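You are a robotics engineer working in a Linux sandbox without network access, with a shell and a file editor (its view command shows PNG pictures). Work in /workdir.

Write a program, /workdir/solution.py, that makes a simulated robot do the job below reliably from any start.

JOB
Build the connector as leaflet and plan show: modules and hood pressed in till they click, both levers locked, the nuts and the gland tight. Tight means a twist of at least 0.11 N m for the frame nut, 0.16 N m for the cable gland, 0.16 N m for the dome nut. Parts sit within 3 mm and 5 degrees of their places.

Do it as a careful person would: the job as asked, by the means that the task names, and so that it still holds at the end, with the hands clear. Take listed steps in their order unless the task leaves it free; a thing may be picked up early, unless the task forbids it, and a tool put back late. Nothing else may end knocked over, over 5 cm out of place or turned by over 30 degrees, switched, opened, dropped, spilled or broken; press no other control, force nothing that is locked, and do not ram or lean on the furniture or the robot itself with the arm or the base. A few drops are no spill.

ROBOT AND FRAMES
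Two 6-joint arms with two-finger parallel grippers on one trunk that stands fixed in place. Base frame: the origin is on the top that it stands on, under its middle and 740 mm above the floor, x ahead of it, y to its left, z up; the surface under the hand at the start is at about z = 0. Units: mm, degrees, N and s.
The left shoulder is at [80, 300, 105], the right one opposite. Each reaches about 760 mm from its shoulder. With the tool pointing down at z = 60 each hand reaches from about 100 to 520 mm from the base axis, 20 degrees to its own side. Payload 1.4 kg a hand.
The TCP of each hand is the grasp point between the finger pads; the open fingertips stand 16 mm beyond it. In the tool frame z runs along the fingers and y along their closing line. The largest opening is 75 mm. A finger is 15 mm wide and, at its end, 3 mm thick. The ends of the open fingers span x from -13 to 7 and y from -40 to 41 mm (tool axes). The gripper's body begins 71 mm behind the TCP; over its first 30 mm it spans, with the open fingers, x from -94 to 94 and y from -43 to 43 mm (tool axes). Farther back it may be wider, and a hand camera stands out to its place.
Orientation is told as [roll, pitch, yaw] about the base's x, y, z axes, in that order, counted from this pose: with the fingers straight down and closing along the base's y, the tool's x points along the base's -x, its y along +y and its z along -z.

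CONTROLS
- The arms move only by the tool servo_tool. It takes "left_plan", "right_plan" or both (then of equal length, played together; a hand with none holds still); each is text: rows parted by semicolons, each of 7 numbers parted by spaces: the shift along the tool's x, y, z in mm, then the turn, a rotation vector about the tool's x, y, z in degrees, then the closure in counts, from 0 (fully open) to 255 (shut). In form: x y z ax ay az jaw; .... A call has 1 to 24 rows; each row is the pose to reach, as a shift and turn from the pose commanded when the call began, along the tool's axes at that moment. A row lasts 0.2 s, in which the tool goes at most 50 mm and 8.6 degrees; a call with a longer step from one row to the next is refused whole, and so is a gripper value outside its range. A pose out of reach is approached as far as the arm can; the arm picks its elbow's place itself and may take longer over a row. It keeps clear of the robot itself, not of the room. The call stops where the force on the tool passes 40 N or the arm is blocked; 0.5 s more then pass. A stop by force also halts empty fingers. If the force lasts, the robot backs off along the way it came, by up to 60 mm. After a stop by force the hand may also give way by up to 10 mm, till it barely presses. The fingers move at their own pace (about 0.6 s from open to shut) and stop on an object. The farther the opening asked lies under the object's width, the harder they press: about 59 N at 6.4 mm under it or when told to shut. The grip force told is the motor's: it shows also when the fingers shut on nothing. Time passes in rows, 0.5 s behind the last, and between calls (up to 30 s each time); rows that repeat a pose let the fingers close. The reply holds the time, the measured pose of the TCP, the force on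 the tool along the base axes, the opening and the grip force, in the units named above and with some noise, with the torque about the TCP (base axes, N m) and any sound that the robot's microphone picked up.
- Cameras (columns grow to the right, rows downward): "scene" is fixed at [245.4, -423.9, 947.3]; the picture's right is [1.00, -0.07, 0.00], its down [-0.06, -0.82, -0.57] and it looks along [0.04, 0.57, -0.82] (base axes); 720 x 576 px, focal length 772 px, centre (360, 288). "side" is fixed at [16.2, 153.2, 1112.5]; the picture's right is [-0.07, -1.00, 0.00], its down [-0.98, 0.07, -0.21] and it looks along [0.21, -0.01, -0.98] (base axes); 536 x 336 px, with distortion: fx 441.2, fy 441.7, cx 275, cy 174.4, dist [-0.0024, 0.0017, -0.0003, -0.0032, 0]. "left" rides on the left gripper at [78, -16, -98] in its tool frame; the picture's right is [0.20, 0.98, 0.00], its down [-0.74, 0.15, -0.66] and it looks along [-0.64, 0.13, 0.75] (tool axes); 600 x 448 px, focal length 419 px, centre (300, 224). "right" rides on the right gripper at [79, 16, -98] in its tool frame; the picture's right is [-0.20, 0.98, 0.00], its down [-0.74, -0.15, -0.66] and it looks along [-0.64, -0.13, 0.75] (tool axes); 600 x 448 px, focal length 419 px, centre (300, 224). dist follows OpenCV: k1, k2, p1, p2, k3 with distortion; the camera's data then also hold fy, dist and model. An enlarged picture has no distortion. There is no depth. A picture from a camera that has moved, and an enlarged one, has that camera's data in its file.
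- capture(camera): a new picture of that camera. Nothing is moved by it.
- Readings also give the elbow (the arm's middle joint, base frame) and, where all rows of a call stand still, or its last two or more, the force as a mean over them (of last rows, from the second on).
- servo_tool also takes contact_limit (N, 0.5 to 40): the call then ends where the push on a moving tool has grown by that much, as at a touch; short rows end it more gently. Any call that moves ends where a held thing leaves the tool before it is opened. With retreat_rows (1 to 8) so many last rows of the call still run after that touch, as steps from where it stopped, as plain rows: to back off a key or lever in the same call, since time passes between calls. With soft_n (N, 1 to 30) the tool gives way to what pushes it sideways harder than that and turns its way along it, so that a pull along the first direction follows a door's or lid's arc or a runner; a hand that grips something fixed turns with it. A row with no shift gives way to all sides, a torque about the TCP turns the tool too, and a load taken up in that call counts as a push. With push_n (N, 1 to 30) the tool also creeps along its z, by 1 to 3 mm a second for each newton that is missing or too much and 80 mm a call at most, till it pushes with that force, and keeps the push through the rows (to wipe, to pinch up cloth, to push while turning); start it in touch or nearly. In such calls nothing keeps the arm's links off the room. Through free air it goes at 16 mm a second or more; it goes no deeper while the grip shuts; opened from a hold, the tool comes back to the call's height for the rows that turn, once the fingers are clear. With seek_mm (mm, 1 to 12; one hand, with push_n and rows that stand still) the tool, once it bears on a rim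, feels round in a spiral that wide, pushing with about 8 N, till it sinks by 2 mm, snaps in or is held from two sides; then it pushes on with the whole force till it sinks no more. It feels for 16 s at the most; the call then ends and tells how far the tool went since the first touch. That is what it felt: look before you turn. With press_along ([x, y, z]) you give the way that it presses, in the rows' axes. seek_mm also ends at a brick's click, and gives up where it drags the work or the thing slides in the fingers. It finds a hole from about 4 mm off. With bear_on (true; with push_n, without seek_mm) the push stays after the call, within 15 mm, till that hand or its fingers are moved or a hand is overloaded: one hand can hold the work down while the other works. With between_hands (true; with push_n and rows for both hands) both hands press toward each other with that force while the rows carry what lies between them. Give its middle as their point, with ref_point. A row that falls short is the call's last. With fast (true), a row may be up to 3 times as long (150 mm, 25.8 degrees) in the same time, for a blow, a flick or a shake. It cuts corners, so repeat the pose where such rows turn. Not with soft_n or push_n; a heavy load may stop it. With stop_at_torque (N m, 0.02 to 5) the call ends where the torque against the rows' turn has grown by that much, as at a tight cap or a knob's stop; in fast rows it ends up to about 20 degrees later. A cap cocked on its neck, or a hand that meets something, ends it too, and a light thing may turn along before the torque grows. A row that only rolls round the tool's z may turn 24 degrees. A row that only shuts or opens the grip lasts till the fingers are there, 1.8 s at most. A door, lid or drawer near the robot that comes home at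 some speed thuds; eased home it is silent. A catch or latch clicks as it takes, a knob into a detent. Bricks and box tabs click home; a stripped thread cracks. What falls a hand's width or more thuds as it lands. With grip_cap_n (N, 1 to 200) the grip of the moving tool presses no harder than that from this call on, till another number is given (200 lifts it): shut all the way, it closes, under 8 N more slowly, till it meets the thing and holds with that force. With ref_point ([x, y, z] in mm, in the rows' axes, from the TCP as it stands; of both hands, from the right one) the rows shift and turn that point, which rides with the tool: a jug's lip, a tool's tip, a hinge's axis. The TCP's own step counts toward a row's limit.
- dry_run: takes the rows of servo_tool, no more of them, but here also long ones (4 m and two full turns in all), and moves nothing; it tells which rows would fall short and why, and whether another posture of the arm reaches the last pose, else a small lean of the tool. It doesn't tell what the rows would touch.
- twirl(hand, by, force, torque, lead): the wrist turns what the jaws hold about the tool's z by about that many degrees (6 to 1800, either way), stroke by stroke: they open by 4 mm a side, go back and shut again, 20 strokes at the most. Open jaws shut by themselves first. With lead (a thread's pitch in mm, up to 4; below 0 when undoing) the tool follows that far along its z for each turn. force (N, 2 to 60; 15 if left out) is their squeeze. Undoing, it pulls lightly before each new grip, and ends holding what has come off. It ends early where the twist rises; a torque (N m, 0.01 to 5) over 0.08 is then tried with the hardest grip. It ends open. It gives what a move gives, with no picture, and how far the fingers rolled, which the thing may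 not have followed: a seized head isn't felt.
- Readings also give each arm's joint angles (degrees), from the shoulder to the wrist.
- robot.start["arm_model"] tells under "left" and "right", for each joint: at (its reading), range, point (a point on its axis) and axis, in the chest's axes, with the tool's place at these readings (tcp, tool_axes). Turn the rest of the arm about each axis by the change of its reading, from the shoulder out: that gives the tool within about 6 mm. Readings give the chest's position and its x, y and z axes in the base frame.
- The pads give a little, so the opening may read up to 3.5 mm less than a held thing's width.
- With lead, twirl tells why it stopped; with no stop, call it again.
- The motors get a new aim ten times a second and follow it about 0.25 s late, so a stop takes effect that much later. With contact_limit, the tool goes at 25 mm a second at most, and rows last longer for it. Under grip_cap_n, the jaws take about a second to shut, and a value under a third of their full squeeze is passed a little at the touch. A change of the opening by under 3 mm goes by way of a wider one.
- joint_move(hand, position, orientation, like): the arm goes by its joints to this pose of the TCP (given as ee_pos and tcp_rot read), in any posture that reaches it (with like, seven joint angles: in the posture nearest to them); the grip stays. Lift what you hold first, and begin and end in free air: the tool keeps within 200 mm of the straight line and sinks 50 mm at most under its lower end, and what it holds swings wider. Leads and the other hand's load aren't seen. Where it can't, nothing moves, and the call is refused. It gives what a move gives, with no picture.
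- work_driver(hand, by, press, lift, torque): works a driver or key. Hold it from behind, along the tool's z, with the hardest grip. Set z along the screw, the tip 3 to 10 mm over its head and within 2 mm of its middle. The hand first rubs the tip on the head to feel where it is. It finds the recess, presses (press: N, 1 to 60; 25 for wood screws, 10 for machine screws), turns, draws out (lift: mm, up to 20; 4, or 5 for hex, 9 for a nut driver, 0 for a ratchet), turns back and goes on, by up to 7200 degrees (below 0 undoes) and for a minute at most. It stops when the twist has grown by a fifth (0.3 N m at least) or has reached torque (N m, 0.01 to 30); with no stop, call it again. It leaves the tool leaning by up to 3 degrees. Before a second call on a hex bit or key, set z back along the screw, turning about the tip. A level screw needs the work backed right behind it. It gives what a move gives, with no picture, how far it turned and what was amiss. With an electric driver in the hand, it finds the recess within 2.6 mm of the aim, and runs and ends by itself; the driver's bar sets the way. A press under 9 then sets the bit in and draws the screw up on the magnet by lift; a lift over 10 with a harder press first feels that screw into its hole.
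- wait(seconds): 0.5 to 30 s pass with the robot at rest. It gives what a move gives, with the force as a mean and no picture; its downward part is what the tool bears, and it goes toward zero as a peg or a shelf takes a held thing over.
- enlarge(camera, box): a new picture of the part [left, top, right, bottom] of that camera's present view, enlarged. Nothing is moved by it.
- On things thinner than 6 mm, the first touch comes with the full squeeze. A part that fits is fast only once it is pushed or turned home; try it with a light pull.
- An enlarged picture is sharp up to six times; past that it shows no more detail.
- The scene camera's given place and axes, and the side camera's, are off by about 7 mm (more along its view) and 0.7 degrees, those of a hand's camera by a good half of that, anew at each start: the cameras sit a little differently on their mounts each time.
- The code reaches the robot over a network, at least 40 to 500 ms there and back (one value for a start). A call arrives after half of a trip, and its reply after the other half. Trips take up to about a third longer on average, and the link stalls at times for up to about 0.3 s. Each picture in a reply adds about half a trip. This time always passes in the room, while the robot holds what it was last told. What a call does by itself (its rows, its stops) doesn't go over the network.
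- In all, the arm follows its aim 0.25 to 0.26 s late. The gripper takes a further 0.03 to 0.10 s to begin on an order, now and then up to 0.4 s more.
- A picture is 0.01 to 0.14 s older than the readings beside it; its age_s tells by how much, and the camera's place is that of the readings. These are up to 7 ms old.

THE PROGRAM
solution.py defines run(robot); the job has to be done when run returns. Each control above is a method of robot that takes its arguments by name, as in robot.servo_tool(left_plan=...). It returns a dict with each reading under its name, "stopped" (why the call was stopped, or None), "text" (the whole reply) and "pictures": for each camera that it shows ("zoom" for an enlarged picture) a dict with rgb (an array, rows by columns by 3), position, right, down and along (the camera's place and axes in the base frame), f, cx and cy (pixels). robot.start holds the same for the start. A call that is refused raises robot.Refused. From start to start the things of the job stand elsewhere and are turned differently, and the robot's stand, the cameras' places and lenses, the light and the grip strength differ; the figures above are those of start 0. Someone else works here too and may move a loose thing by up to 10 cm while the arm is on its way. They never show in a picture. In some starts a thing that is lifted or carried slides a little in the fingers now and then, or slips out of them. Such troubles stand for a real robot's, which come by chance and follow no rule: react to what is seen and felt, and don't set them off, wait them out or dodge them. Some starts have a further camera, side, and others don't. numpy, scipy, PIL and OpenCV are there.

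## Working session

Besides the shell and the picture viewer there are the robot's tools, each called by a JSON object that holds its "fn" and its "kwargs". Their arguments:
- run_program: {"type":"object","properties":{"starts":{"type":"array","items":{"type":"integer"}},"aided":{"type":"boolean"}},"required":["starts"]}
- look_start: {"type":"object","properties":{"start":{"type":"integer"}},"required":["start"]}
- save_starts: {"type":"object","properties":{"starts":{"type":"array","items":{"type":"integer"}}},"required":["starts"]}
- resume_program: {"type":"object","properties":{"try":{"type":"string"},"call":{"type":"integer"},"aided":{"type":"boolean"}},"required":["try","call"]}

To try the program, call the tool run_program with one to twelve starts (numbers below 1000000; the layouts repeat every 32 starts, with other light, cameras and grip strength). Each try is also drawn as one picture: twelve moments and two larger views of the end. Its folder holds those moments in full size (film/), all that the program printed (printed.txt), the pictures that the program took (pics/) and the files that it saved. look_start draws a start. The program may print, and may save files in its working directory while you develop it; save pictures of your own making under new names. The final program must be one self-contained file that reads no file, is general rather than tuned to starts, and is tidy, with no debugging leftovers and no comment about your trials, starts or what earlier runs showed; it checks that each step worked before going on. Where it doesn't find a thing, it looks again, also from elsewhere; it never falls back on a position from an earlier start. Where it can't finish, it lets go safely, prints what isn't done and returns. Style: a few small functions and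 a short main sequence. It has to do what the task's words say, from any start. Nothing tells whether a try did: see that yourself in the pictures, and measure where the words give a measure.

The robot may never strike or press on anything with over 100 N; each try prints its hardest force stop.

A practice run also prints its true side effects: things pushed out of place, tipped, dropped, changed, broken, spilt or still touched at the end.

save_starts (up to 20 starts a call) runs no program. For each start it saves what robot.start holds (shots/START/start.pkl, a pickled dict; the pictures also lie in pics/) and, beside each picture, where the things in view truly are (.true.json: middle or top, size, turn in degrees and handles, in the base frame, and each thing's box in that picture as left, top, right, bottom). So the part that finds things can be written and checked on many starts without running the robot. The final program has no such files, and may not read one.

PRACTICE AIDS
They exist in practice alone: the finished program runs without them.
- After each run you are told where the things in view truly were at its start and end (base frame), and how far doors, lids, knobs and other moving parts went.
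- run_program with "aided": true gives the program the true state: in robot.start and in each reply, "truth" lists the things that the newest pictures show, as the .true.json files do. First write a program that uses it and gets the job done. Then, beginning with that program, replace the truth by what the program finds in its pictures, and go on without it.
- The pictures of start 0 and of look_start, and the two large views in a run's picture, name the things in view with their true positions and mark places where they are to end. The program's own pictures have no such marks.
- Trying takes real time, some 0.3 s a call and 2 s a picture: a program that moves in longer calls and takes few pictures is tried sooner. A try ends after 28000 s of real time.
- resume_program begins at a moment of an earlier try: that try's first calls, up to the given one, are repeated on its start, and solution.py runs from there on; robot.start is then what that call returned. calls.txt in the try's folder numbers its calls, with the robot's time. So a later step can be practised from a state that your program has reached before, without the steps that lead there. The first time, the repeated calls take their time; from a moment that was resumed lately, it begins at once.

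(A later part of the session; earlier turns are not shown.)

```bash
cd /workdir && cat src/f_survey.py
```

```text
# ---------------------------------------------------------------- finding the loose things

CELLS = np.stack(np.meshgrid(np.arange(-285, 260, 15), np.arange(-540, 541, 15), 10), -1).reshape(-1, 3)


def mask_arms(bench, view):
    """Take the pixels that the arms cover out of the view."""
    mask = np.zeros(view.free.shape, np.uint8)
    for arm in bench.arms:
        hand, links = arm.balls(arm.q)
        balls = links if arm is view.arm else np.vstack([hand + (0, 0, 0, 8), links])
        depths = apply(inv(view.camera), balls[:, :3])[:, 2]
        for at, radius, depth in zip(view.pixels(balls[:, :3]), balls[:, 3], depths):
            if depth > 110:
                cv2.circle(mask, at.round().astype(int).tolist(), int(1.15 * radius * view.f / depth), 1, -1)
    view.free &= mask == 0


def in_sight(view, points, obstacles):
    at = view.pixels(points).round().astype(int)
    ok = (at > 30).all(1) & (at < view.size - 30).all(1) & (norm(points - view.camera[:3, 3], axis=1) < 520)
    ok[ok] = cv2.erode(view.free.astype(np.uint8), np.ones((31, 31)))[at[ok, 1], at[ok, 0]]
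    ok[ok] = ~obstacles.hides(view.camera[:3, 3], points[ok])
    return ok


def view_of(bench, target, distances, along=(0, 0, 1)):
    """A picture of the target, as nearly along a direction as can be; None if neither camera gets to see it."""
    obstacles = bench.obstacles(bench.unsurveyed)
    for arm in sorted(bench.able(), key=lambda arm: -arm.side * target[1] - 60 * (arm is bench.busy)):
        stands = []
        for q in bench.viewpoints(arm, target, distances):
            eye = (arm.tool(q) @ arm.mount)[:3, 3]
            if not obstacles.hides(eye, target[None])[0]:
                merit = 300 * abs(unit(eye - target) @ along) - np.abs(q - arm.q).max() / 3
                stands.append((merit + bench.random.normal(0, 12), q))
        for _, q in ranked(stands)[:3]:
            bench.call_up(arm)
            corners = bench.way(arm, q)
            if corners and arm.follow(corners):
                view = arm.look()
                mask_arms(bench, view)
                return view


def sweep(bench, hope, along):
    """Pictures of the table, the most hopeful cells that have not been seen first."""
    cells, obstacles = apply(bench.base.pose, CELLS), bench.obstacles(bench.unsurveyed)
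    reach = np.min([norm(cells[:, :2] - (60, 300 * side), axis=1) for side in SIDES], 0)
    hope = hope * (obstacles.distance(cells + (0, 0, 3)) > 0) * (reach < 680) * (reach > 70) * (cells[:, 0] > -20)
    while hope.any():
        live = np.flatnonzero(hope)
        near = cdist(cells[live], cells[live]) < 150
        best = (near @ hope[live]).argmax()
        view = view_of(bench, cells[live[best]], (340, 420), along)
        note('sweep', CELLS[live[best]], len(live), view is not None and view.q)
        hope[norm(cells - cells[live[best]], axis=1) < 40] = 0
        if view is not None:
            hope[in_sight(view, cells, obstacles)] = 0
            yield view


def shades(view):
    """Each pixel's redness, blueness and brightness, as logarithms."""
    r, g, b = cv2.split(np.log(cv2.GaussianBlur(view.rgb, (0, 0), 0.8) + np.float32(6)))
    return r - g, b - g, g


def table_shade(views):
    """The table's redness and blueness in these pictures of one camera."""
    found = np.hstack([np.array(shades(view))[:2, ::8, ::8][:, view.free[::8, ::8]] for view in views])
    return np.median(found[:, found[0] - found[1] > 0.1], axis=1)


def colours(view):
    """Masks of the parts' colours, told from the table's."""
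    u, v, light = shades(view)
    u, v = u - view.arm.table[0], v - view.arm.table[1]
    table = np.hypot(u, v) < 0.05
    light = light - np.median(light[table] if table.any() else light)
    red, blue = u > 0.3, v > 0.33
    brass, grey = (v < -0.19) & ~red, (v - u > 0.15) & ~blue
    return {'red': red, 'blue': blue, 'brass': brass, 'grey': grey, 'table': table,
            'beige': (u + v < -0.055) & (v < 0.05) & (v > -0.3),
            'black': (grey & (light < 0.1)) | ((light < -0.8) & (np.hypot(u, v) < 0.2)),
            'silver': (v - u > 0.08) & ~blue & (light > -0.45)}


def find_board(bench, name, shape, near, views):
    """Find a board near a place, as a white face with table before and beside it; also tell whether that is sure."""
    face = shape.solids[0][:4]
    rim = np.vstack([np.linspace(a, b, 12) for a, b in zip(face, np.roll(face, -1, 0))])
    outward = 10 * unit(rim - face.mean(0))
    points = np.vstack([rim - outward, (rim + outward).clip((-999, -999, 0), 999)])
    places = [near @ pose(x, y, rz=yaw)
              for x, y, yaw in product(range(-80, 81, 10), range(-130, 131, 13), range(-28, 29, 4))]
    spots, scores = np.array([apply(T, points) for T in places]), 0
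    for view in views:
        masks = colours(view)
        sign = np.pad((masks['silver'] * 1.0 - 2 * masks['table']) * view.free, 1)
        u, v = np.moveaxis(np.int32(view.pixels(spots) + 1.5).clip(0, view.size + 1), 2, 0)
        scores += sign[v, u][:, :len(rim)].sum(1) - sign[v, u][:, len(rim):].clip(-1, 0.3).sum(1)
    T, best = places[np.argmax(scores)], 0
    prior = leeway((8, 8, 2, 0.5, 0.5, 2))
    for view in views:
        fitted, share, info = view.fit(shape, T, prior, (12, 8, 6, 4, 3, 2))
        if share > 0.4:
            T, prior, best = fitted, prior + 0.02 * info, max(best, share)
    spread = np.sqrt(np.diag(inv(prior)))[:2]
    note('board', name, max(scores), best, spread, gap(bench.base.pose, T))
    return Thing(name, shape, upright(T) @ pose(-4)), spread.max() < 4


def floors(bench, view, pixel, kind):
    """The heights of the level surfaces on which a part that is seen at the pixel may rest."""
    heights, tops = [0], [apply(part.pose, 2 * part.kind.middle)[2] for part in bench.parts if part.seat is not None]
    levels = [(bench.base, (50, 154, z)) for z in sorted({65.5, *np.round(tops)})[-2:]]
    for thing, (x, y, z) in ((bench.base, PLATE), (bench.holder, HOLDER_SIZE), *levels):
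        at = apply(inv(thing.pose), view.ground(pixel, z + kind.middle[2]))
        if abs(at[0]) < x / 2 + 4 and abs(at[1]) < y / 2 + 4:
            heights.append(z)
    return heights


def likeness(view, masks, kind, T, share):
    """How well a part at T explains the picture's edges and colours; near 1 for the true one."""
    shown = view.cover(kind.shape, T, 1) & view.free
    outline = kind.shape.outline(apply(inv(T), view.eye))
    seen = len(view.samples(view.edges(kind.shape, T), T)[0]) / (len(outline) + 1)
    if seen < 0.2 or not shown.any():
        return 0
    near = np.zeros(shown.shape, np.uint8)
    for at in view.samples(outline, T)[1].round().astype(int).tolist():
        cv2.circle(near, at, round(1 + 0.8 * view.f / norm(T[:3, 3] - view.eye)), 1, -1)
    energy = (view.slopes[0][shown] + view.slopes[2][shown]).clip(10, 200) - 9.9
    explained, coloured = energy @ near[shown] / energy.sum(), masks[kind.colour][shown].mean()
    return 1.4 * share * explained ** 0.5 * min(1, 0.2 + coloured / 0.6) * min(1, 0.3 + seen)


def right_way_up(view, kind, T):
    """A module's pose or its reverse, by whether the end in view has contacts; T itself if no end shows well."""
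    facing = unit(view.eye - apply(T, kind.middle)) @ T[:3, 2]
    ends = [T, T @ kind.twins[0]][::1 if facing > 0 else -1]
    points = apply(ends[0], MODULE_TOP)
    at = np.float32(view.pixels(points))
    shown = cv2.remap(np.uint8(view.free), at, None, cv2.INTER_NEAREST).mean()
    shown -= view.hiders.hides(view.eye, points[::6, ::7].reshape(-1, 3)).mean()
    match = max(np.abs(cv2.matchTemplate(tone, pattern, cv2.TM_CCOEFF_NORMED)).max() for pattern in kind.patterns
                for tone in cv2.split(detail(cv2.remap(view.tone, at, None, cv2.INTER_LINEAR))))
    note('end', kind.name, facing, shown, match)
    if match > 0.48 and abs(facing) > 0.25:
        return ends[0]
    return ends[1] if match < 0.36 and shown > 0.7 and abs(facing) > 0.42 else T


def best_match(view, kind, guesses, sigmas, axes=np.eye(4), twins=True, doubt=0.05):
    """Fit each guess, with these spreads along the axes, and give the likeness and the pose of the best.

    With doubt, a fit counts for less if it ends far from the first guess or shows fewer edges.
    """
    def match(T):
        T, share, _ = view.fit(kind.shape, T, leeway(sigmas, inv(axes) @ T), (10, 7, 5, 3, 2, 2))
        return likeness(view, masks, kind, T, share), T

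    def trust(T):
        change = gap(guesses[0] @ pose(*kind.middle), T @ pose(*kind.middle))
        far, tilted = (1 - np.exp(-part @ part / 36) for part in (change[:3], change[3:5]))
        return (1 - doubt * far / 2) * (1 - doubt * tilted) * len(view.edges(kind.shape, T)) ** (1.3 * doubt)

    masks = colours(view)
    best = max(map(match, guesses), key=lambda fit: fit[0] * trust(fit[1]))
    if twins and kind.patterns:
        T = right_way_up(view, kind, best[1])
        return best if T is best[1] else match(T)
    return ranked([best, *((0.93 * score, T) for score, T in map(match, best[1] @ kind.twins))])[0] if twins else best


def locate(view, kind, expected, others, reach, sigmas, axes=np.eye(4), doubt=0.1):
    """Fit a part where it is expected, and within reach of the other poses along the axes' x and y."""
    small = view.shrunk(2)
    slid = ranked(small.slide(kind.shape, T, reach, axes) for T in others)
    _, T = best_match(view, kind, [expected] + [T for _, T in slid[:13]], sigmas, axes, False, doubt)
    return best_match(view, kind, [T], sigmas, axes)


def guesses_near(bench, view, kind, point, rests):
    """The most likely poses of a part that is seen near a point and rests in one of these ways."""
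    pixel, reach, slid = view.pixels(point), max(11, kind.radius - 10), []
    small = view.shrunk(max(1, round(view.f / norm(point - view.eye) / max(0.8, min(1.6, 24 / reach)))))
    for rest, floor in product(rests, floors(bench, view, pixel, kind)):
        at = view.ground(pixel, floor + apply(rest, kind.middle)[2])
        yaws = np.arange(0, kind.period if abs(rest[2, 2]) > 0.99 else 360, min(12, 400 / kind.radius))
        slid += ranked(small.slide(kind.shape, pose(*at[:2], floor, rz=yaw) @ rest, reach) for yaw in yaws)[:3]
    return [T for _, T in ranked(slid)[:6]]


def recognise(bench, view, kinds, point, earlier):
    """The kind and pose that explain best what is seen near a point: (likeness, kind, pose)."""
    found = []
    for kind in kinds:
        guesses = earlier + guesses_near(bench, view, kind, point, kind.rests[:1 if kind.radius > 50 else 4])
        score, T = best_match(view, kind, guesses, (6, 6, 2.5, 1.5, 1.5, 8))
        found.append((score * (0.98 + 0.02 * T[2, 2] - 0.15 * (T[2, 2] < -0.85)), kind, T))
    best = score, kind, T = ranked(found)[0]
    if 0.2 < score < 0.8:
        guesses = [T] + guesses_near(bench, view, kind, point, kind.slants + kind.rests[1:])
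        score, T = best_match(view, kind, guesses, (6, 6, 6, 12, 12, 12))
        best = ranked([best, (score * (0.86 + 0.02 * T[2, 2] - 0.15 * (T[2, 2] < -0.85)), kind, T)])[0]
    return best


def spots(bench, view, masks, kind, on_base):
    """The places where the picture shows a patch of this kind's colour and size that no known thing explains."""
    mask = masks[kind.colour] & view.free
    if kind.colour in ('grey', 'silver', 'black'):
        mask &= ~view.cover(MAST, grow=7) & ~view.cover(FEET, grow=7)
    for thing in bench.fixtures + bench.parts:
        below = thing is bench.base or thing in bench.parts and thing.seat is not None and thing.kind.colour != kind.colour
        if thing.pose is not None and thing.shape not in (TABLE, WALLS, UNSURVEYED) and not (on_base and below):
            shape = HOUSING if thing is bench.base and kind.colour not in ('grey', 'silver') else thing.shape
            if thing is not bench.holder or kind.colour in ('beige', 'brass', 'silver', 'grey'):
                mask &= ~view.cover(shape, thing.pose, 5)
    _, labels, stats, middles = cv2.connectedComponentsWithStats(np.uint8(mask))
    for k in 1 + np.flatnonzero(stats[1:, 4] > 25):
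        size = kind.radius * view.f / norm(view.ground(middles[k]) - view.eye)
        if 0.25 < stats[k, 4] / size ** 2 < 9:
            density = cv2.GaussianBlur(np.float32(labels == k)[::3, ::3], (0, 0), size / 6)
            while density.max() > 0.2:
                peak, at = cv2.minMaxLoc(density)[1::2]
                cv2.circle(density, at, int(size / 2) + 1, 0, -1)
                point = view.ground(3 * np.array(at), 1.2 * kind.middle[2])
                if point[0] > -10 and (np.abs(apply(inv(bench.base.pose), point))[:2] < (350, 620)).all():
                    yield peak, point


def on_plate(bench, view, kind):
    """The best match for a part that stands on the base's plate, against which grey and black do not show."""
    places = [bench.base.pose @ pose(42 * side, y, 8) for side, y in product(SIDES, range(-90, 91, 30))]
    shown = in_sight(view, np.array([apply(T, 2 * kind.middle) for T in places]), view.hiders)
    slid = ranked(view.slide(kind.shape, places[k] @ pose(rz=yaw), 16)
                  for k, yaw in product(np.flatnonzero(shown), range(0, kind.period, 15)))
    return best_match(view, kind, [T for _, T in slid[:3]], (6, 6, 2.5, 1.5, 1.5, 8)) if slid else (0, None)


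def identify(bench, arm, kinds, point, *earlier):
    """Take a close picture of a point and recognise the part there; give (likeness, kind, pose)."""
    radius = max(kind.radius for kind in kinds)
    view = arm.look(point, radius + 25)
    mask_arms(bench, view)
    view.hiders = bench.obstacles(bench.unsurveyed)
    score, kind, T = recognise(bench, view, kinds, point, list(earlier))
    note('identify', [k.name for k in kinds], point, '->', score, kind.name, T[2, 2], T[:3, 3])
    show('identify', view, (kind.shape, T))
    return score, kind, T


def lost(bench, kind=None):
    return [part for part in bench.parts if part.pose is None and kind in (None, part.kind)]


def record(bench, kind, T):
    """Take a find for the part that is known to be about there, or else for a lost one."""
    known = [part for part in bench.parts if part.kind is kind and part.pose is not None
             and norm(apply(part.pose, kind.middle) - apply(T, kind.middle)) < 22]
    for part in (known + lost(bench, kind))[:1]:
        if part.seat is None:
            part.pose = T


def examine(bench, view, failed, on_base):
    """Recognise the lost parts that the view shows; give the finds that are not sure."""
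    masks, unsure, view.hiders = colours(view), [], Shape().plus(bench.base.shape, bench.base.pose)
    for kind in KINDS.values():
        tried = []
        while lost(bench, kind) and len(tried) < 4:
            places = [point for _, point in ranked(spots(bench, view, masks, kind, on_base))
                      if all(norm(point - old) > kind.radius for old in tried)
                      and sum(colour == kind.colour and norm(point - old) < kind.radius for colour, old in failed) < 3]
            if not places:
                break
            tried.append(places[0])
            score, seen, T = identify(bench, view.arm, [k for k in KINDS.values() if k.colour == kind.colour], places[0])
            if score > 0.65 and T[2, 2] > 0.98:
                record(bench, seen, T)
            else:
                failed.append((kind.colour, places[0]))
                unsure.append((score, seen, T))
        if lost(bench, kind) and kind.colour in ('black', 'silver'):
            score, T = on_plate(bench, view, kind)
            unsure.append((score - 0.2, kind, T))
    known = bench.obstacles(bench.unsurveyed, bench.table)
    return ranked(find for find in unsure if find[0] > 0.3 and known.distance(apply(find[2], [find[1].middle])) > 0)


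def inspect(bench, kind, T, least):
    """Take a second look at a find, from near by and along its axis, where its ends can be told apart."""
    middle, axis = apply(T, kind.middle), unit(T[:3, 2] + bench.random.normal(0, 0.25, 3))
    view = view_of(bench, middle + (0, 0, kind.radius + 3), (230, 300), axis) if lost(bench, kind) else None
    if view is not None:
        score, _, T = identify(bench, view.arm, [kind], middle, T)
        if score > least:
            record(bench, kind, T)


def search(bench):
    """Find all lost parts, beginning where they were last seen; look again from elsewhere where that fails."""
    cells = apply(bench.base.pose, CELLS)
    for turn, along in enumerate(((0, 0, 1), (-0.5, 0, 0.87), (0, 0.6, 0.8), (0, -0.6, 0.8))):
        hope, failed = np.exp(-(CELLS[:, 0] / 250) ** 2 - (CELLS[:, 1] / 500) ** 2), []
        for part in lost(bench) * 2:
            if part.last is not None:
                hope += 50 * np.exp(-(norm(cells[:, :2] - part.last[:2, 3], axis=1) / 80) ** 2)
                inspect(bench, part.kind, part.last, 0.55 - 0.04 * turn)
        for view in sweep(bench, hope, along) if lost(bench) else ():
            show('sweep', view)
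            for _, kind, T in examine(bench, view, failed, turn > 0):
                inspect(bench, kind, T, 0.55 - 0.04 * turn)
            if not lost(bench):
                return
    if lost(bench):
        raise Trouble(f'the {lost(bench)[0].name} was not found')


def survey(bench, views):
    """Find the two boards and all the parts; a board whose ends do not show is given room on both sides."""
    for name, shape, x, y, end in (('leaflet', LEAFLET, 200, 175, 210), ('plan', PLAN, 210, -250, -135)):
        near = bench.base.pose @ pose(x, y)
        for along in (1, -1, 0.6, 1.3, -0.5):  # the outer end first
            view = view_of(bench, apply(near, (0, along * end, 30)), (400, 460), near[:3, :3] @ (-0.6, 0, 0.8))
            views = views + [view] * bool(view)
            board, sure = find_board(bench, name, shape, near, views)
            if sure:
                bench.fixtures.append(board)
                break
        else:
            bench.fixtures += [Thing(name, shape, board.pose @ pose(-10, aside)) for aside in (-90, 90)]
    search(bench)
    bench.fixtures.remove(bench.unsurveyed)
```

```bash
cd /workdir && cat src/g_handle.py
```

```text
# ---------------------------------------------------------------- planning moves

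NO_WAY = (np.inf, None)
# A move: the tool's pose in the part's frame, the jaws' width on the part and around it, and the part's new pose.
Move = namedtuple('Move', 'arm part grasp jaws goal')


def best_of(entries):
    """The entry whose first item, its cost, is least."""
    return min(entries, key=lambda entry: entry[0], default=NO_WAY)


def leaning(lean, depth=8):
    """The tool at a grip, leaning about the line along which the fingers close, with their tips so far past it."""
    return pose(ry=lean) @ DOWN @ pose(z=depth - 16)


def slant(T):
    """How far the tool at T is from pointing down."""
    return math.degrees(math.acos(max(-1, min(1, -T[2, 2]))))


def strain(arm, T, give=0):
    """A cost for holding the tool at T; infinite where it cannot be done."""
    q = arm.joints(T, give) if slant(T) < 57 else [np.nan]
    return 6 / spare(q) + (abs(q[5]) + abs(q[4] - 90)) / 300 + slant(T) / 40 if spare(q) > 2 else np.inf


def effort(bench, arm, T, jaws, rise, obstacles):
    """A cost for being at T with the fingers around something, and for getting there from behind and from above."""
    poses, free = (T, T @ pose(z=-HOVER), pose(z=rise) @ T), np.inf
    cost = max(strain(arm, stop, give) for stop, give in zip(poses, (0, 8, 8)))
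    if cost < np.inf:
        low, back, high = map(arm.joints, poses)
        if any(barred is arm and np.abs(q - low).max() < 12 for barred, q in bench.barred):
            return np.inf
        for q, wide in ((low, 1), (low, 0), ((2 * low + back) / 3, 1), (back, 1), (high, 0)):
            free = min(free, bench.clearance(arm, q, obstacles, jaws[wide], PARKED))
            if free < 0.8:
                return np.inf
        hand, links = arm.balls(low, jaws[1])
        cost += max(0, 12 - ball_gap(hand, links[:9])) / 3  # the robot may refuse to fold an arm so far
        cost += 3 * sum(failed is arm and np.abs(q - back).max() < 20 for failed, q in bench.shunned)
    return cost + 5 / free


def easiest(bench, arm, poses, jaws, rise, obstacles):
    """The least effort among the tool poses that strain the arm least, and which of them it is for."""
    strains, best = np.array([strain(arm, T) for T in poses]), NO_WAY
    for rank, k in enumerate(np.argsort(strains)):
        if strains[k] + 0.3 < best[0] and rank < (12 if best[0] < np.inf else 60):
            best = best_of([best, (effort(bench, arm, poses[k], jaws, rise, obstacles), k)])
    return best


def grasps(kind):
    """All ways to hold a part of this kind, as cost, pose and jaws."""
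    for (k, (width, grip)), lean in product(enumerate(kind.grips), range(-180, 180, 9)):
        for depth, slack in ((8, 10), (4, 10), (1, 10), (4, 5), (1, 5)):
            yield (8 - depth) / 3 + (10 - slack) / 2 + 2 * min(k, 2), grip @ leaning(lean, depth), (width, width + slack)


def plan_move(bench, part, goals, rise, *ignored):
    """The best move that takes a part to one of the goals, or None."""
    obstacles, spins, options, best = bench.obstacles(part, *ignored), part.kind.spins, [], NO_WAY
    goals = np.array([goal @ spin for goal, spin in product(goals, spins)]).reshape(-1, 4, 4)
    for arm, (cost, grasp, jaws) in product(bench.able(), grasps(part.kind)):
        if (goals[:, 2] @ grasp[:, 2] < -0.55).any():
            takes = part.pose @ spins @ grasp
            options.append((cost + min(strain(arm, T) for T in takes), cost, arm, grasp, jaws, takes))
    for least, cost, arm, grasp, jaws, takes in sorted(options, key=lambda option: option[0]):
        if least + 1.3 < best[0]:
            take, i = easiest(bench, arm, takes, jaws, HOVER, obstacles)
            if cost + take + 0.7 < best[0]:
                put, k = easiest(bench, arm, goals @ grasp, jaws, rise, obstacles)
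                if cost + take + put < best[0]:
                    best = cost + take + put, Move(arm, part, spins[i] @ grasp, jaws, goals[k] @ inv(spins[i]))
    return best[1]


def roomy_places(bench, part):
    """Other free places on the table for a part, within easy reach of the arm that is nearest to the base."""
    cells, foot = apply(bench.base.pose, CELLS), bench.nearest().frames(PARKED)[0, :3, 3]
    room = bench.obstacles(bench.table, part).distance(cells) - part.kind.radius
    merit = bench.random.normal(np.minimum(room, 70), 2) - np.abs(norm(cells - foot, axis=1) - 330).clip(60) / 3
    merit[norm(cells - part.pose[:3, 3], axis=1) < 60 * (part.pose[2, 2] > 0.9)] = -np.inf
    merit[(np.abs(CELLS[:, :2]) > (200, 420)).any(1) | (cells[:, 0] < 110) | (room < 20)] = -np.inf
    for _ in range(12):
        if merit.max() > -50:
            yield cells[merit.argmax(), :2]
            merit[norm(cells - cells[merit.argmax()], axis=1) < 70] = -np.inf


def plan_hop(bench, part, *ignored):
    """A move that stands a part on a roomy place, or else lays it there so that it can be stood up; or None."""
    kind, obstacles, (width, grip) = part.kind, bench.obstacles(part), part.kind.grips[0]

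    def easy(arm, T):
        return effort(bench, arm, T, (width, width + 10), HOVER, obstacles) < 5

    def can_be_raised(place, rest):
        raises = [spin @ grip @ leaning(45, 1) for spin in kind.spins]
        return any(easy(arm, place @ rest @ G) and any(easy(arm, place @ pose(rz=yaw) @ G) for yaw in range(0, 360, 45))
                   for arm, G in product(bench.able(), raises))

    places = [pose(*at, rz=yaw) for at, yaw in product(roomy_places(bench, part), range(0, 180, 45))]
    move = plan_move(bench, part, places, HOVER, *ignored)
    if move is None and part.pose[2, 2] < 0.7:
        lays = list(product(places + [place @ pose(rz=180) for place in places], kind.rests[1::2]))
        for chosen in ([lay for lay in lays if can_be_raised(*lay)], lays):
            move = move or plan_move(bench, part, [place @ rest for place, rest in chosen], HOVER, *ignored)
    return move


def plan_room(bench, part):
    """A move that takes away a neighbour that keeps the fingers from a part, or None."""
    near = sorted((other for other in bench.parts if other is not part and other.seat is None),
                  key=lambda other: norm(other.pose[:3, 3] - part.pose[:3, 3]) - other.kind.radius)[:3]
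    for others in ([near[:1], near[1:2], near[2:], near] if near else ()):
        if plan_hop(bench, part, *others):
            return next(filter(None, (plan_hop(bench, other) for other in others)), None)


# ---------------------------------------------------------------- taking and carrying

def lose(part, why):
    part.last, part.pose, part.seat = part.pose, None, None
    raise Trouble(f'the {part.name} {why}')


def look_at_part(bench, arm, part):
    """Measure a part on the table anew; tell whether it lies as was thought."""
    view = arm.look(apply(part.pose, part.kind.middle), part.kind.radius + 25)
    view.hiders = bench.obstacles(part)
    others = [pose(z=z) @ about(apply(part.pose, part.kind.middle), (0, 0, yaw)) @ part.pose
              for z, yaw in product((0, -4, 4, -8, 8), (0, -5, 5))]
    score, T = locate(view, part.kind, part.pose, others, 16, (5, 5, 3, 1.5, 1.5, 6))
    note('part', part.name, score, gap(part.pose, T))
    show('part', view, (part.shape, T))
    if score < 0.35:
        lose(part, 'is not where it was')
    change, part.pose = gap(part.pose, T), T
    return norm(change[:3]) < 8 and norm(change[3:]) < 8


def take(bench, move):
    """Pick a part up; tell whether that was done, or whether the move has to be planned anew."""
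    arm, part, (width, opened) = move.arm, move.part, move.jaws
    bench.call_up(arm)
    arm.set_jaws(width + 36)
    bench.go(arm, arm.joints(part.pose @ move.grasp @ pose(z=-HOVER)))
    if not look_at_part(bench, arm, part):
        return False
    arm.set_jaws(opened)
    T = part.pose @ move.grasp
    arm.settle(T @ pose(z=5 - HOVER), 2)
    arm.settle(T @ pose(z=-20), 1, 2)
    arm.settle(T, 0.7, 4)
    arm.settle(T, 2.2, 3)
    x, _, z, _, tilt, _ = miss = gap(T, arm.tool())
    note('grasp miss', miss, arm.force)
    if norm(miss[:3]) < 3.5:
        arm.set_jaws(0)
    note('gripped', arm.opening, width, gap(T, arm.tool()), arm.force)
    if abs(arm.opening - width + 1) > 3.8:
        arm.set_jaws(opened)
        arm.back_off()
        lose(part, 'was missed')
    part.in_hand, part.taken, arm.load = inv(move.grasp @ pose(x, 0, z, ry=tilt)), T, part
    arm.line(pose(z=HOVER) @ T)
    if arm.opening > 5 and arm.tool()[2, 3] < T[2, 3] + HOVER / 3:
        release(arm)
        lose(part, 'does not come up')
    return True


def look_at_load(view):
    """Measure how the part sits in the fingers, where it may have slid or swung."""
    arm, part = view.arm, view.arm.load
    view.hiders = Shape().plus(finger_shape(round(arm.opening + 1)), view.tool)
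    swung = [view.tool @ pose(z=3) @ about((0, 0, 3), (0, tilt, 0)) @ part.in_hand for tilt in range(-36, 37, 6)]
    score, T = locate(view, part.kind, view.tool @ part.in_hand, swung, 12, (2, 2, 0.6, 1, 1, 3),
                      view.tool @ pose(rx=90), doubt=0.24)
    note('load', part.name, score, gap(view.tool @ part.in_hand, T), arm.opening)
    show('load', view, (part.shape, T))
    if score < 0.22 or arm.opening < 5:
        raise Trouble(f'the {part.name} has slipped')
    view.hiders, part.in_hand = Shape().plus(part.shape, T), inv(view.tool) @ T


def check_room(bench, arm, goal):
    """Make sure that the hand can bring the part to the goal as it is held now."""
    T = goal @ inv(arm.load.in_hand)
    if strain(arm, T) == np.inf or bench.clearance(arm, arm.joints(T), bench.obstacles()) < -1:
        raise Trouble(f'the {arm.load.name} has shifted in the fingers')


def release(arm):
    """Open the fingers where they are and draw them back."""
    part, arm.load = arm.load, None
    part.pose = arm.tool() @ part.in_hand
    arm.set_jaws(arm.opening + 11)
    arm.back_off()


def set_down(bench, move):
    arm, part = move.arm, move.part
    bench.go(arm, arm.joints(pose(z=HOVER) @ move.goal @ inv(part.in_hand)))
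    look_at_load(arm.look(apply(arm.tool() @ part.in_hand, part.kind.middle), part.kind.radius + 25))
    check_room(bench, arm, move.goal)
    T = move.goal @ inv(part.in_hand)
    arm.settle(pose(z=8) @ T, 1.5, 3)
    arm.line(pose(z=-2) @ T, 40)
    if arm.tool()[2, 3] > T[2, 3] + 7:
        raise Trouble(f'the {part.name} does not come down')
    release(arm)
    part.pose = move.goal


def recover(bench):
    """After some trouble: put a held part back where it was taken, or count it lost, and draw the hand back."""
    arm = bench.busy
    if arm and arm.load and arm.opening > 5:
        bench.go(arm, arm.joints(pose(z=HOVER) @ arm.load.taken))
        if arm.opening > 5:
            arm.line(arm.load.taken, 40, contact_limit=12)
            release(arm)
    if arm and arm.load:
        part, arm.load = arm.load, None
        part.last, part.pose = arm.tool(), None
```

```bash
cd /workdir && cat src/h_build.py
```

```text
# ---------------------------------------------------------------- building in

def assembly(bench, but=None):
    """The base with the parts that are built in, in the base's frame."""
    shape = bench.base.shape
    for part in bench.parts:
        if part.seat is not None and part is not but:
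            shape = shape.plus(part.shape, part.seat)
    return shape


def look_at_work(bench, view, but=None):
    """The base's pose as this view shows it, which makes up for what is left of the arm's errors."""
    work, home, small = assembly(bench, but), bench.base.pose, view.shrunk(2)
    slid = ranked(small.slide(work, pose(z=z) @ home, 10) for z in (0, -3, 3, -6, 6))
    T, share, _ = max((view.fit(work, T, leeway((3, 3, 2, 0.12, 0.12, 0.3)), (8, 6, 4, 3, 2, 2), home)
                       for T in [home] + [T for _, T in slid[:3]]), key=lambda fit: fit[1])
    note('work', share, gap(bench.base.pose, T))
    show('work', view, (work, T))
    if share < 0.25:
        raise Trouble('the work cannot be made out')
    return T


def line_up(bench, arm, seat):
    """Look at the held part and at the work; give the part's pose at its seat."""
    part = arm.load
    view = arm.look(apply(bench.base.pose @ seat, part.kind.middle + (0, 0, 10)), max(75, part.kind.radius + 25))
    look_at_load(view)
    check_room(bench, arm, pose(z=part.kind.release) @ bench.base.pose @ seat)
    return look_at_work(bench, view) @ seat


def line_up_hood(bench, arm, seat):
    """The hood hides the work, so it is held to either side while looking."""
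    home, shifts = bench.base.pose @ seat, []
    above = pose(z=arm.load.kind.clear + 20) @ home @ inv(arm.load.in_hand)
    arm.settle(above, 3, 2)
    for side in SIDES:
        aside = pose(*70 * side * home[:3, 0]) @ above
        if spare(arm.joints(aside)) > 1 and bench.clearance(arm, arm.joints(aside), bench.obstacles()) > 8:
            arm.line(aside)
            shifts.append(gap(home, line_up(bench, arm, seat)))
    return home @ pose(*np.mean(shifts, 0)) if shifts else line_up(bench, arm, seat)


def lower(arm, home):
    """Lower the held part from just above the work to its release height; tell whether it got there."""
    kind, T = arm.load.kind, home @ inv(arm.load.in_hand)

    def height():
        x, y, z = (inv(home) @ arm.tool() @ arm.load.in_hand)[:3, 3]
        return z if np.hypot(x, y) < 3 + kind.radius / 6 else np.inf

    arm.settle(pose(z=kind.clear) @ T, 0.5)
    for z in np.linspace(kind.clear, kind.release - 2, int((kind.clear - kind.release) / 7) + 2)[1:]:
        if height() > z:
            arm.line(pose(z=z) @ T, 40)
        note('lower', z, height(), gap(home, arm.tool() @ arm.load.in_hand), arm.force)
        if z + 4 < height() < np.inf:
            arm.anchor()
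            arm.drive([arm.aim] * 3, push_n=6, seek_mm=4, press_along=(-arm.tool()[2, :3]).round(3).tolist())
            note('seek', height(), gap(home, arm.tool() @ arm.load.in_hand), arm.force)
            T = pose(z=-min(height(), z + 5)) @ arm.tool()
        if height() > z + 5:
            return False
    return True


def insert(bench, move):
    """Bring the held part to its seat and let it go there."""
    arm, part = move.arm, move.part
    seat = inv(bench.base.pose) @ pose(z=-part.kind.release) @ move.goal
    bench.go(arm, arm.joints(pose(z=part.kind.clear + 20) @ bench.base.pose @ seat @ inv(part.in_hand)))
    bench.listen()
    for _ in range(3):
        if part.name == 'hood':
            home = line_up_hood(bench, arm, seat)
            arm.settle(pose(z=part.kind.clear + 12) @ home @ inv(part.in_hand), 2)
        else:
            arm.settle(pose(z=part.kind.clear + 2) @ line_up(bench, arm, seat) @ inv(part.in_hand), 1, 3)
            home = line_up(bench, arm, seat)
        if lower(arm, home):
            release(arm)
            part.seat, part.pose = seat, bench.base.pose @ seat
            return
        arm.line(pose(z=part.kind.clear + 20) @ home @ inv(part.in_hand))
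    raise Trouble(f'the {part.name} does not go in')


def look_at_seated(bench, arm, part):
    """Measure a part that is built in; give the pose of its seat and how far above that it stands."""
    kind = part.kind
    view = arm.look(apply(part.pose, kind.middle), max(75, kind.radius + 25))
    view.hiders = Shape().plus(part.shape, part.pose)
    base = look_at_work(bench, view, part)
    view.hiders, home = Shape().plus(assembly(bench, part), base), base @ part.seat
    guesses = [home @ pose(z=z, rz=yaw) for z in range(0, int(kind.release) + 6, 2)
               for yaw in (range(0, 60, 10) if kind.period == 60 else (0,))]
    score, T = best_match(view, kind, guesses, (1.2, 1.2, 3, 1.2, 1.2, 5), twins=False, doubt=0)
    tilted = [T @ pose(z=z) @ about(kind.middle, pose(rz=way)[:3, 0] * tilt)
              for tilt, way, z in product((12, 24), range(0, 360, 45), (1, 6))]
    rival, askew = locate(view, kind, tilted[0], tilted, 8, (4, 4, 4, 5, 5, 5), doubt=0)
    note('seated', part.name, score, gap(home, T), rival)
    show('seated', view, (part.shape, T))
    if score < max(0.28, rival / 1.5) or gap(home, T)[2] > kind.release + (0 if part.name in ('frame', 'bung') else 5):
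        part.pose = askew if rival > score else T
        lose(part, 'is not in its place')
    if kind.period == 60:
        part.seat = part.seat @ pose(rz=gap(home, T)[5])
    return home, gap(home, T)[2]


def next_move(bench, part, seat, patient):
    """The next move that brings a part toward its seat, and whether it is the last one."""
    kind = part.kind
    for _ in range(12):
        last = plan_move(bench, part, [pose(z=kind.release) @ bench.base.pose @ seat], kind.clear + 20 - kind.release)
        move = last
        if last is None or patient and slant(last.goal @ last.grasp) > 30:
            move = plan_hop(bench, part) or last or plan_room(bench, part)
        if move is None:
            break
        bench.call_up(move.arm)
        if all(bench.permits(move.arm, T @ move.grasp) for T in (move.part.pose, move.goal)):
            return move, move is last
    lose(part, 'cannot be got at')


def place(bench, name, seat):
    """Build a part of this name in, by way of the table where it cannot be done at once."""
    def merit(part):
        """A part that lies on the work comes first, then one that stands upright."""
        return 3 * (part.pose[2, 3] > 50) + part.pose[2, 2] - norm(part.pose[:3, 3] - bench.base.pose[:3, 3]) / 999

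    for hops in range(10):
        search(bench)
        part = max((part for part in bench.parts if part.name == name and part.seat is None), key=merit)
        off = gap(bench.base.pose @ seat, part.pose)
        if norm(off[:2]) < 4.5 and off[2] < part.kind.release + 3 and part.pose[2, 2] > 0.985:
            part.seat, part.pose = seat, bench.base.pose @ seat
            return part
        move, last = next_move(bench, part, seat, hops < 3)
        note('move', name, last, move.part.name, move.arm.name, move.jaws, slant(move.part.pose @ move.grasp), slant(move.goal @ move.grasp), move.goal[:3, 3])
        if not take(bench, move):
            continue
        if last:
            insert(bench, move)
            look_at_seated(bench, move.arm, part)
            return part
        set_down(bench, move)
    raise Trouble(f'the {name} could not be brought within reach')


def hover(bench, arm, T, width):
    """Go to a place behind the tool pose T, leaning where the arm cannot get straight above it."""
    obstacles = bench.obstacles()
    poses = [T @ about((0, 0, 8), pose(rz=way)[:3, 0] * lean) @ pose(z=-HOVER)
             for lean, way in product((0, 8, 16, 24, 32), range(0, 360, 45))]
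    _, back = best_of((strain(arm, back), back) for back in poses if strain(arm, back) < np.inf
                      and bench.clearance(arm, arm.joints(back), obstacles, width, PARKED) > 6)
    if back is None:
        raise Trouble(f'the {arm.name} arm cannot get above the work')
    bench.call_up(arm)
    if norm(gap(arm.tool(), back)[:3]) > 60 or np.abs(arm.joints(back) - arm.q).max() > 45:
        arm.set_jaws(width)
        bench.go(arm, arm.joints(back))
    else:
        arm.line(back)
        arm.set_jaws(width)
    return back


def press_home(bench, part):
    """Press on a part's top with both fingertips till it clicks; leaning fingers do so with their lower corners."""
    (width, step), obstacles = (29, 90) if part.name == 'hood' else (14, 180), bench.obstacles(part)
    tops = [part.pose @ pose(z=2 * part.kind.middle[2] + 2, rz=yaw) @ leaning(lean, 0) @ pose(5 * np.sign(lean))
            for yaw, lean in product(range(0, 360, step), (0, 9, -9, 18, -18, 27, -27, 36, -36))]
    cost, arm, top = best_of((effort(bench, arm, T, (width, width), 15, obstacles) + slant(T) / 10
                              + (arm is not bench.busy), arm, T) for arm, T in product(bench.able(), tops))
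    if cost == np.inf:
        raise Trouble(f'the fingers cannot get on the {part.name}')
    for force in (18, 23, 28):
        if not bench.heard('snap'):
            back = hover(bench, arm, pose(z=10) @ top, width + 36)
            T = look_at_seated(bench, arm, part)[0] @ inv(part.pose) @ top
            arm.set_jaws(width)
            arm.settle(pose(z=part.kind.release + 4) @ T, 0.8, 3)
            arm.press(pose(z=-2) @ T, force)
            arm.line(back)
    if not bench.heard('snap'):
        lose(part, 'does not click in')


# ---------------------------------------------------------------- screwing and locking

THREADS = {'frame nut': (0.8, 16, 22), 'gland': (1.5, 31.5, 19), 'dome nut': (1.5, 36, 14)}  # pitch, grip's width and height


def widest_arc(bench, part, width, height):
    """The arm that can make the longest clockwise stroke on a part, and the tool's poses in the part's frame."""
    obstacles, best = bench.obstacles(part), (-5, None, None)
    for lean, arm in product((0, 8, -8, 16, -16), bench.able()):
        arc, cost = [], abs(lean) / 2 + 3 * (arm is not bench.busy)
        for turn in range(0, -600, -8) if cost - 26 < best[0] else ():
            G = pose(z=height, rz=turn) @ leaning(lean)
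            low, high = (arm.joints(pose(z=z) @ part.pose @ G, 0) for z in (0, part.kind.release))
            free = min(spare(low), spare(high)) > 2 and bench.clearance(arm, low, obstacles, width + 16, PARKED) > 1.5
            arc = arc[-25:] + [(G, low[5])] if free else []
            if arc:
                best = best_of([best, (cost - len(arc) + abs(arc[0][1] + low[5]) / 200, arm, [G for G, _ in arc])])
    if best[1] is None:
        raise Trouble(f'there is no room to turn the {part.name}')
    return best[1:]


def nearest(arm, poses):
    return int(np.argmin([norm(gap(arm.tool(), T)[3:]) for T in poses]))


def stroke(arm, poses, width):
    """Take a new grip and turn along the poses; give how far it turned, and whether the twist stopped it for good."""
    arm.trace(poses[nearest(arm, poses)::-1])
    arm.settle(poses[0], 1, 2)
    arm.set_jaws(0)
    note('grip', arm.opening, gap(arm.tool(), poses[0]))
    at = short = 0
    while at < len(poses) - 3 and short < 2:
        before = arm.tool()
        free = arm.trace([pose(z=-1.5) @ T for T in poses[at + 1:]], stop_at_torque=0.28)
        note('stroke', norm(gap(before, arm.tool())[3:]), free)
        short = short + 1 if not free and norm(gap(before, arm.tool())[3:]) < 15 else 0
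        at = len(poses) - 1 if free else nearest(arm, poses)
    arm.set_jaws(width + 16)
    return 8 * at, short == 2


def screw(bench, part):
    """Turn a part down its thread till the twist stops it at its seat."""
    pitch, width, height = THREADS[part.name]
    arm, arc = widest_arc(bench, part, width, height)
    note('arc', arm.name, len(arc))
    tight = False
    for rounds in range(5):
        back = hover(bench, arm, part.pose @ arc[len(arc) // 2], width + 30)
        home, above = look_at_seated(bench, arm, part)
        if above < 1.8 and (tight or rounds > 1):  # pads that slip twist it harder than the stop does
            return
        home, turned = pose(*home[:3, 3] - part.pose[:3, 3]) @ part.pose, 0
        arm.set_jaws(width + 16)
        arm.line(home @ pose(z=max(above, 0)) @ arc[len(arc) // 2])
        while True:
            poses = [home @ pose(z=max(0, above - pitch * turned / 360)) @ G for G in arc]
            by, tight = stroke(arm, poses, width)
            turned += by + 1
            if tight or turned > 360 * (above / pitch + 1.5):
                break
        note('screwed', turned / 360, tight)
        arm.trace([poses[k] for k in np.linspace(nearest(arm, poses), len(arc) // 2, 14).round().astype(int)])
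        arm.line(back)
    raise Trouble(f'the {part.name} does not screw down')


def look_at_lever(bench, side):
    """Measure, from beside it, how far the lever on that side is raised."""
    for way in (-1, 1, -0.5):
        view = view_of(bench, apply(bench.base.pose, (0, 85 * side, 55)), (230, 290),
                       bench.base.pose[:3, :3] @ unit(np.array([way, 0.5 * side, 0.9])))
        if view is not None:
            base = look_at_work(bench, view)
            view.hiders = Shape().plus(BASE, base).plus(HOOD, base @ pose(z=58.5))
            fits = [(view.fit(LEVER, base @ lever_pose(side, raised), leeway([0.3] * 6), (3, 2, 2))[1], raised)
                    for raised in np.arange(0, 36, 2.5)]
            note('lever', side, np.array(fits)[:, 0])
            show('lever', view, (LEVER, base @ lever_pose(side, max(fits)[1])))
            if max(fits)[0] > max(0.25, 1.25 * np.median(fits, 0)[0]):
                bench.raised[side] = max(fits)[1]
                bench.base.shape = base_shape(bench.raised[1], bench.raised[-1])
                return
    raise Trouble('a lever cannot be made out')


def lift(bench, side):
    """Take a lever by its cheeks and lift it till it clicks."""
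    def grip(raised):
        return pose(*apply(lever_pose(side, raised), (0, 99, 37)), rz=90 - 90 * side)

    obstacles, first = bench.obstacles(), bench.raised[side]
    low, high = (bench.base.pose @ grip(raised) for raised in (first, 38))
    holds = [pose(rz=90 * way) @ leaning(lean * way) for lean, way in product(range(-6, 40, 3), SIDES)]
    cost, arm, G = best_of((effort(bench, arm, low @ G, (66, 73), 5, obstacles) + strain(arm, high @ G)
                            + (arm is not bench.busy), arm, G) for arm, G in product(bench.able(), holds))
    if cost == np.inf:
        raise Trouble('the fingers cannot get at a lever')
    bench.call_up(arm)
    arm.set_jaws(75)
    bench.go(arm, arm.joints(low @ G @ pose(z=-HOVER)))
    T = look_at_work(bench, arm.look()) @ grip(first) @ G
    arm.settle(T @ pose(z=-30), 1.5, 3)
    arm.settle(T, 1, 3)
    arm.set_jaws(0)
    arm.anchor()
    base = arm.tool() @ inv(grip(first) @ G)
    for raised in np.arange(first + 8, 85, 6):
        free = arm.follow([arm.joints(base @ grip(raised) @ G)], 40)
        if not free or bench.heard('click') or norm(arm.force) > 30 or arm.opening < 50:
            break
    note('lifted', raised, arm.force, arm.sounds)
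    arm.anchor()
    arm.set_jaws(75)
    arm.back_off()


def lock(bench, side):
    for _ in range(3):
        bench.listen()
        lift(bench, side)
        look_at_lever(bench, side)
        if bench.raised[side] > (29 if bench.heard('click') else 34):
            return
    raise Trouble('a lever does not lock')


# ---------------------------------------------------------------- the job

MODULES = ('power', 'air', 'signal', 'signal', 'air', 'power')  # in the plan's order
PARTS = ('frame', 'frame nut', 'frame nut', *(f'{sort} module' for sort in MODULES), 'hood', 'gland', 'bung', 'dome nut')


def fit_in(bench, name, seat):
    """Build a part in and make it fast, going on from where an earlier attempt stopped."""
    there = [part for part in bench.parts if part.seat is not None and norm(part.seat[:3, 3] - seat[:3, 3]) < 1]
    part = there[0] if there else place(bench, name, seat)
    if name in THREADS:
        screw(bench, part)
    elif name == 'hood' or 'module' in name:
        press_home(bench, part)


def steps(bench):
    """The leaflet's steps. The modules go in from the end at which the fingers' wide side passes no neighbour."""
    slots = list(zip('FEDCBA', MODULES, SLOTS))[::-bench.nearest().side]
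    nuts = [(f'frame nut {k}', fit_in, 'frame nut', pose(0, side * STUD, 70)) for k, side in enumerate(SIDES, 1)]
    return [('frame', fit_in, 'frame', pose(z=56)), *nuts, *nuts,
            *[(f'module {letter}', fit_in, f'{sort} module', pose(0, y, 60, rz=90)) for letter, sort, y in slots],
            ('hood', fit_in, 'hood', pose(z=58.5)), ('left lever', lock, 1), ('right lever', lock, -1),
            ('gland', fit_in, 'gland', pose(z=115.7)), ('bung', fit_in, 'bung', pose(z=125.7)),
            ('dome nut', fit_in, 'dome nut', pose(z=135.7))]


def persist(bench, action, *arguments):
    """Do a step, and after any trouble recover and try it again."""
    bench.shunned = []
    bench.listen()
    for left in reversed(range(7)):
        try:
            recover(bench)
            return action(bench, *arguments)
        except (Trouble, bench.robot.Refused) as trouble:
            print(f'Trouble: {trouble}')
            note('TROUBLE', trouble)
            bench.shunned.append((bench.busy, bench.busy.q))
            if not left:
                raise


def withdraw(bench):
    """Let go of what is held and park both arms."""
    for action in (recover, *[lambda bench, arm=arm: bench.go(arm, PARKED) for arm in bench.arms]):
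        try:
            action(bench)
        except (Trouble, bench.robot.Refused) as trouble:
            print(f'Trouble: {trouble}')


def run(robot):
    bench = Bench(robot)
    bench.parts = [Part(KINDS[name]) for name in PARTS]
    todo = [('the whole job',)]
    try:
        survey(bench, calibrate(bench))
        todo = steps(bench)
        while todo:
            checkpoint('%02d' % (17 - len(todo)), bench)
            persist(bench, *todo[0][1:])
            todo.pop(0)
        print('The connector is built.')
    except (Trouble, robot.Refused) as trouble:
        print(f'Not done, as {trouble}: {", ".join(step[0] for step in todo)}.')
    finally:
        withdraw(bench)
```

```bash
cd /workdir && ls runs | tail -8 && cat dev/v.sh && cat dev/t_plan.py && dev/v.sh 049_start126 0 900 "drive|sighting|stroke|grip |sweep|end |work|lower|permits|identify" | grep -n -i "move\|TROUBLE" | head -60
```

```text
048_start116
048_start127
049_start105
049_start123
049_start126
049_start143
049_start159
049_start99
#!/bin/bash
# v.sh run from to [extra exclude]
awk -v a=${2:-0} -v b=${3:-99999} '{n=substr($1,2)+0} n>=a&&n<=b' /workdir/runs/$1/dbg.txt | grep -v -E "${4:-drive|sighting|stroke|grip |identify|sweep|grasp miss}" | sed "s/np.float64//g; s/'stopped': 'stopped//" | cut -c1-160
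import sys;sys.path.insert(0,'/workdir/dev')
from sol import *
import sol
from multiprocessing import Pool
TRUTH=pickle.load(open('/workdir/truth_all.pkl','rb'))
DEV['out']=open('/dev/null','w')
class Done(Exception): pass
def stop(*a,**k): raise Done(a)
def world(s,k=0):
    R=type('R',(),dict(start=pickle.load(open(f'/workdir/shots/{s}/start.pkl','rb'))))
    rng=np.random.default_rng(100*s+k)
    b=Bench(R);B=true_base(s);b.base=Thing('base',base_shape(),B);b.holder=Thing('holder',HOLDER,B@pose(-20,-255,rz=90))
    b.fixtures+=[b.base,b.holder,Thing('walls',WALLS,B)];b.permits=lambda *a:True;b.call_up=lambda a:setattr(b,'busy',a)
    for a in b.arms: a.table=1;a.q=PARKED;a.errors=rng.normal(0,ERRORS*.8)*(k>0)
    for t in TRUTH[s]:
        n=NAMES.get(t['name'],t['name'])
        if n in KINDS:
            K=KINDS[n];T=pose(*t['centre'][:2],max(0,t['foot_top_z'][0]),rz=t['yaw']-90*(n in('frame','hood')))
            if t['tilt']>40: T=T@pose(rz=180*((T[:3,0]@B[:3,0]*((T[:3,3]-B[:3,3])@B[:3,0])<0)+k))@K.laid(pose(ry=t['tilt']))
            b.parts.append(Part(K,T))
        if n in('leaflet','module plan'): b.fixtures.append(Thing(n,LEAFLET if n=='leaflet' else PLAN,pose(*t['centre'][:2],rz=t['yaw']+90)@pose(-t['size'][1]/2)))
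    return b
def desc(m):
    a=m.part.pose@m.grasp;c=m.goal@m.grasp
    return '%s%d/%d%s'%(m.arm.name[0],round(slant(a)),round(slant(c)),('' if m.jaws[0]==m.part.kind.grips[0][0] else 'w%d'%m.jaws[0])+'s'*(m.jaws[1]-m.jaws[0]<7))
def sim(s,k=0):
    b=world(s,k);out=[];t0=time.process_time();seen=set()
    for a in b.arms: a.set_jaws=stop;a.line=stop
    for label,f,*a in steps(b):
        if label in seen: continue
        seen.add(label)
        if f is lock:
            side=a[0]
            try: lift(b,side)
            except Done: pass
            except Trouble: out.append('NOLEVER')
            b.raised[side]=35;b.base.shape=base_shape(b.raised[1],b.raised[-1]);continue
        name,seat=a;o=name[0]+name[-1]+':'
        for _ in range(8):
            parts=[p for p in b.parts if p.name==name and p.seat is None]
            if not parts: break
            part=max(parts,key=lambda part: part.pose[2, 2] - norm(part.pose[:3, 3] - b.base.pose[:3, 3]) / 999)
            try: m,last=next_move(b,part,seat,_<3)
            except Trouble: o+='FAIL';break
            o+=('[%s]'%m.part.name if m.part is not part else '')+desc(m)+'>'*(not last);m.part.pose=m.goal;b.busy=m.arm
            if last: break
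        else: o+='LOOP'
        if not parts: b.parts.append(part:=Part(KINDS[name]))
        part.seat=seat;part.pose=b.base.pose@seat
        try:
            if name in THREADS:
                A,arc=widest_arc(b,part,*THREADS[name][1:]);o+='_SHORT%d'%len(arc)*(len(arc)<14);screw(b,part)
            elif name=='hood' or 'module' in name: press_home(b,part)
        except Done: pass
        except Trouble as e: o+='NO(%s)'%e
        out.append(o.replace('l0/0','l').replace('r0/0','r'))
    print(s,k,' '.join(o for o in out if o.count('>')>1 or any(w in o for w in('FAIL','NO','LOOP','SHORT','/36','/45','[')) and o.count('>')!=1 or any(w in o for w in('FAIL','NO','LOOP','SHORT'))),'%.0fs'%(time.process_time()-t0),flush=True)
if __name__=='__main__':
    Pool(2).starmap(sim,[s if isinstance(s,tuple) else (s,) for s in eval(sys.argv[1])],1)
9:#119 move frame True frame right (36.7, 46.7) 0.76 0.00 [289.9 -303.5 59.5]
17:#151 move frame nut True frame nut right (16, 26) 0.17 0.00 [287.6 -239.9 75.0]
29:#278 move frame nut True frame nut right (16, 26) 9.20 9.00 [292.2 -367.0 75.0]
31:#283 move frame nut True frame nut right (16, 26) 9.32 9.00 [292.2 -367.0 75.0]
53:#445 move power module False power module right (30.6, 40.6) 44.76 45.00 [125.8 80.8 0.00]
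55:#450 move power module False power module right (30.6, 40.6) 35.31 36.00 [420.2 -583.9 0.00]
60:#475 move power module True power module right (30.6, 40.6) 9.00 9.00 [291.4 -345.9 71.0]
70:#520 move air module True air module right (30.6, 40.6) 0.52 0.00 [290.8 -328.9 71.0]
80:#560 move signal module True signal module right (30.6, 40.6) 0.20 0.00 [290.2 -312.0 71.0]
90:#602 move signal module False signal module right (30.6, 40.6) 44.84 45.00 [319.5 117.9 0.00]
92:#607 move signal module False signal module right (30.6, 40.6) 44.77 45.00 [259.6 115.7 0.00]
96:#625 TROUBLE the right arm was stopped on its way
```

```bash
cd /workdir && cat dev/m_full.py; cat build.py; ls dev
```

```text
_run=run
def run(robot):
    robot=begin(robot)
    try: _run(robot)
    except Exception: traceback.print_exc(file=sys.stdout)
    print('calls',robot.n,'clock',robot.clock,'cpu %.0f'%time.process_time())
"""python3 build.py [dev main file] : joins src/*.py; without a dev file builds the final program (note() calls stripped)"""
import sys,glob,ast
src=''.join(open(f).read() for f in sorted(glob.glob('/workdir/src/*.py')))
def strip(src):
    lines=src.split('\n');drop=set()
    for n in ast.walk(ast.parse(src)):
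        if isinstance(n,ast.Expr) and isinstance(n.value,ast.Call) and getattr(n.value.func,'id','') in('note','show','checkpoint'): drop|=set(range(n.lineno-1,n.end_lineno))
    return '\n'.join(l for i,l in enumerate(lines) if i not in drop).rstrip()+'\n'
harness=open('/workdir/dev/harness.py').read()
open('/workdir/dev/sol.py','w').write(src+'\n'+harness)
if len(sys.argv)>1: out=src+'\n'+harness+'\n'+''.join(open(f).read() for f in sys.argv[1:])
else: out=strip(src)
compile(out,'solution.py','exec');open('/workdir/solution.py','w').write(out);print(len(out.split('\n')),'lines')
__pycache__
arm_2left.pkl
arm_5left.pkl
arm_5right.pkl
armerr.py
basefit.pkl
calls.py
calq.py
calstudy.pkl
calstudy.py
calstudy2.py
col.pkl
colstat.py
finger.pkl
fit_base.py
fit_finger.py
fitdims.py
harness.py
joint.pkl
joint.py
kin.py
lag.py
logr.py
m_cal.py
m_full.py
m_res.py
m_sv.py
m_x.py
mont.py
ortho.py
prof.py
rect.py
res.py
sol.py
stiff.py
sub.py
t_board.py
t_end.py
t_fit.py
t_id.py
t_ld.py
t_load.py
t_look.py
t_mount.py
t_plan.py
t_rec.py
t_seat.py
t_self.py
t_self2.py
t_spots.py
t_work.py
t_work2.py
v.sh
vis.py
x_lib.py
zs.py
```

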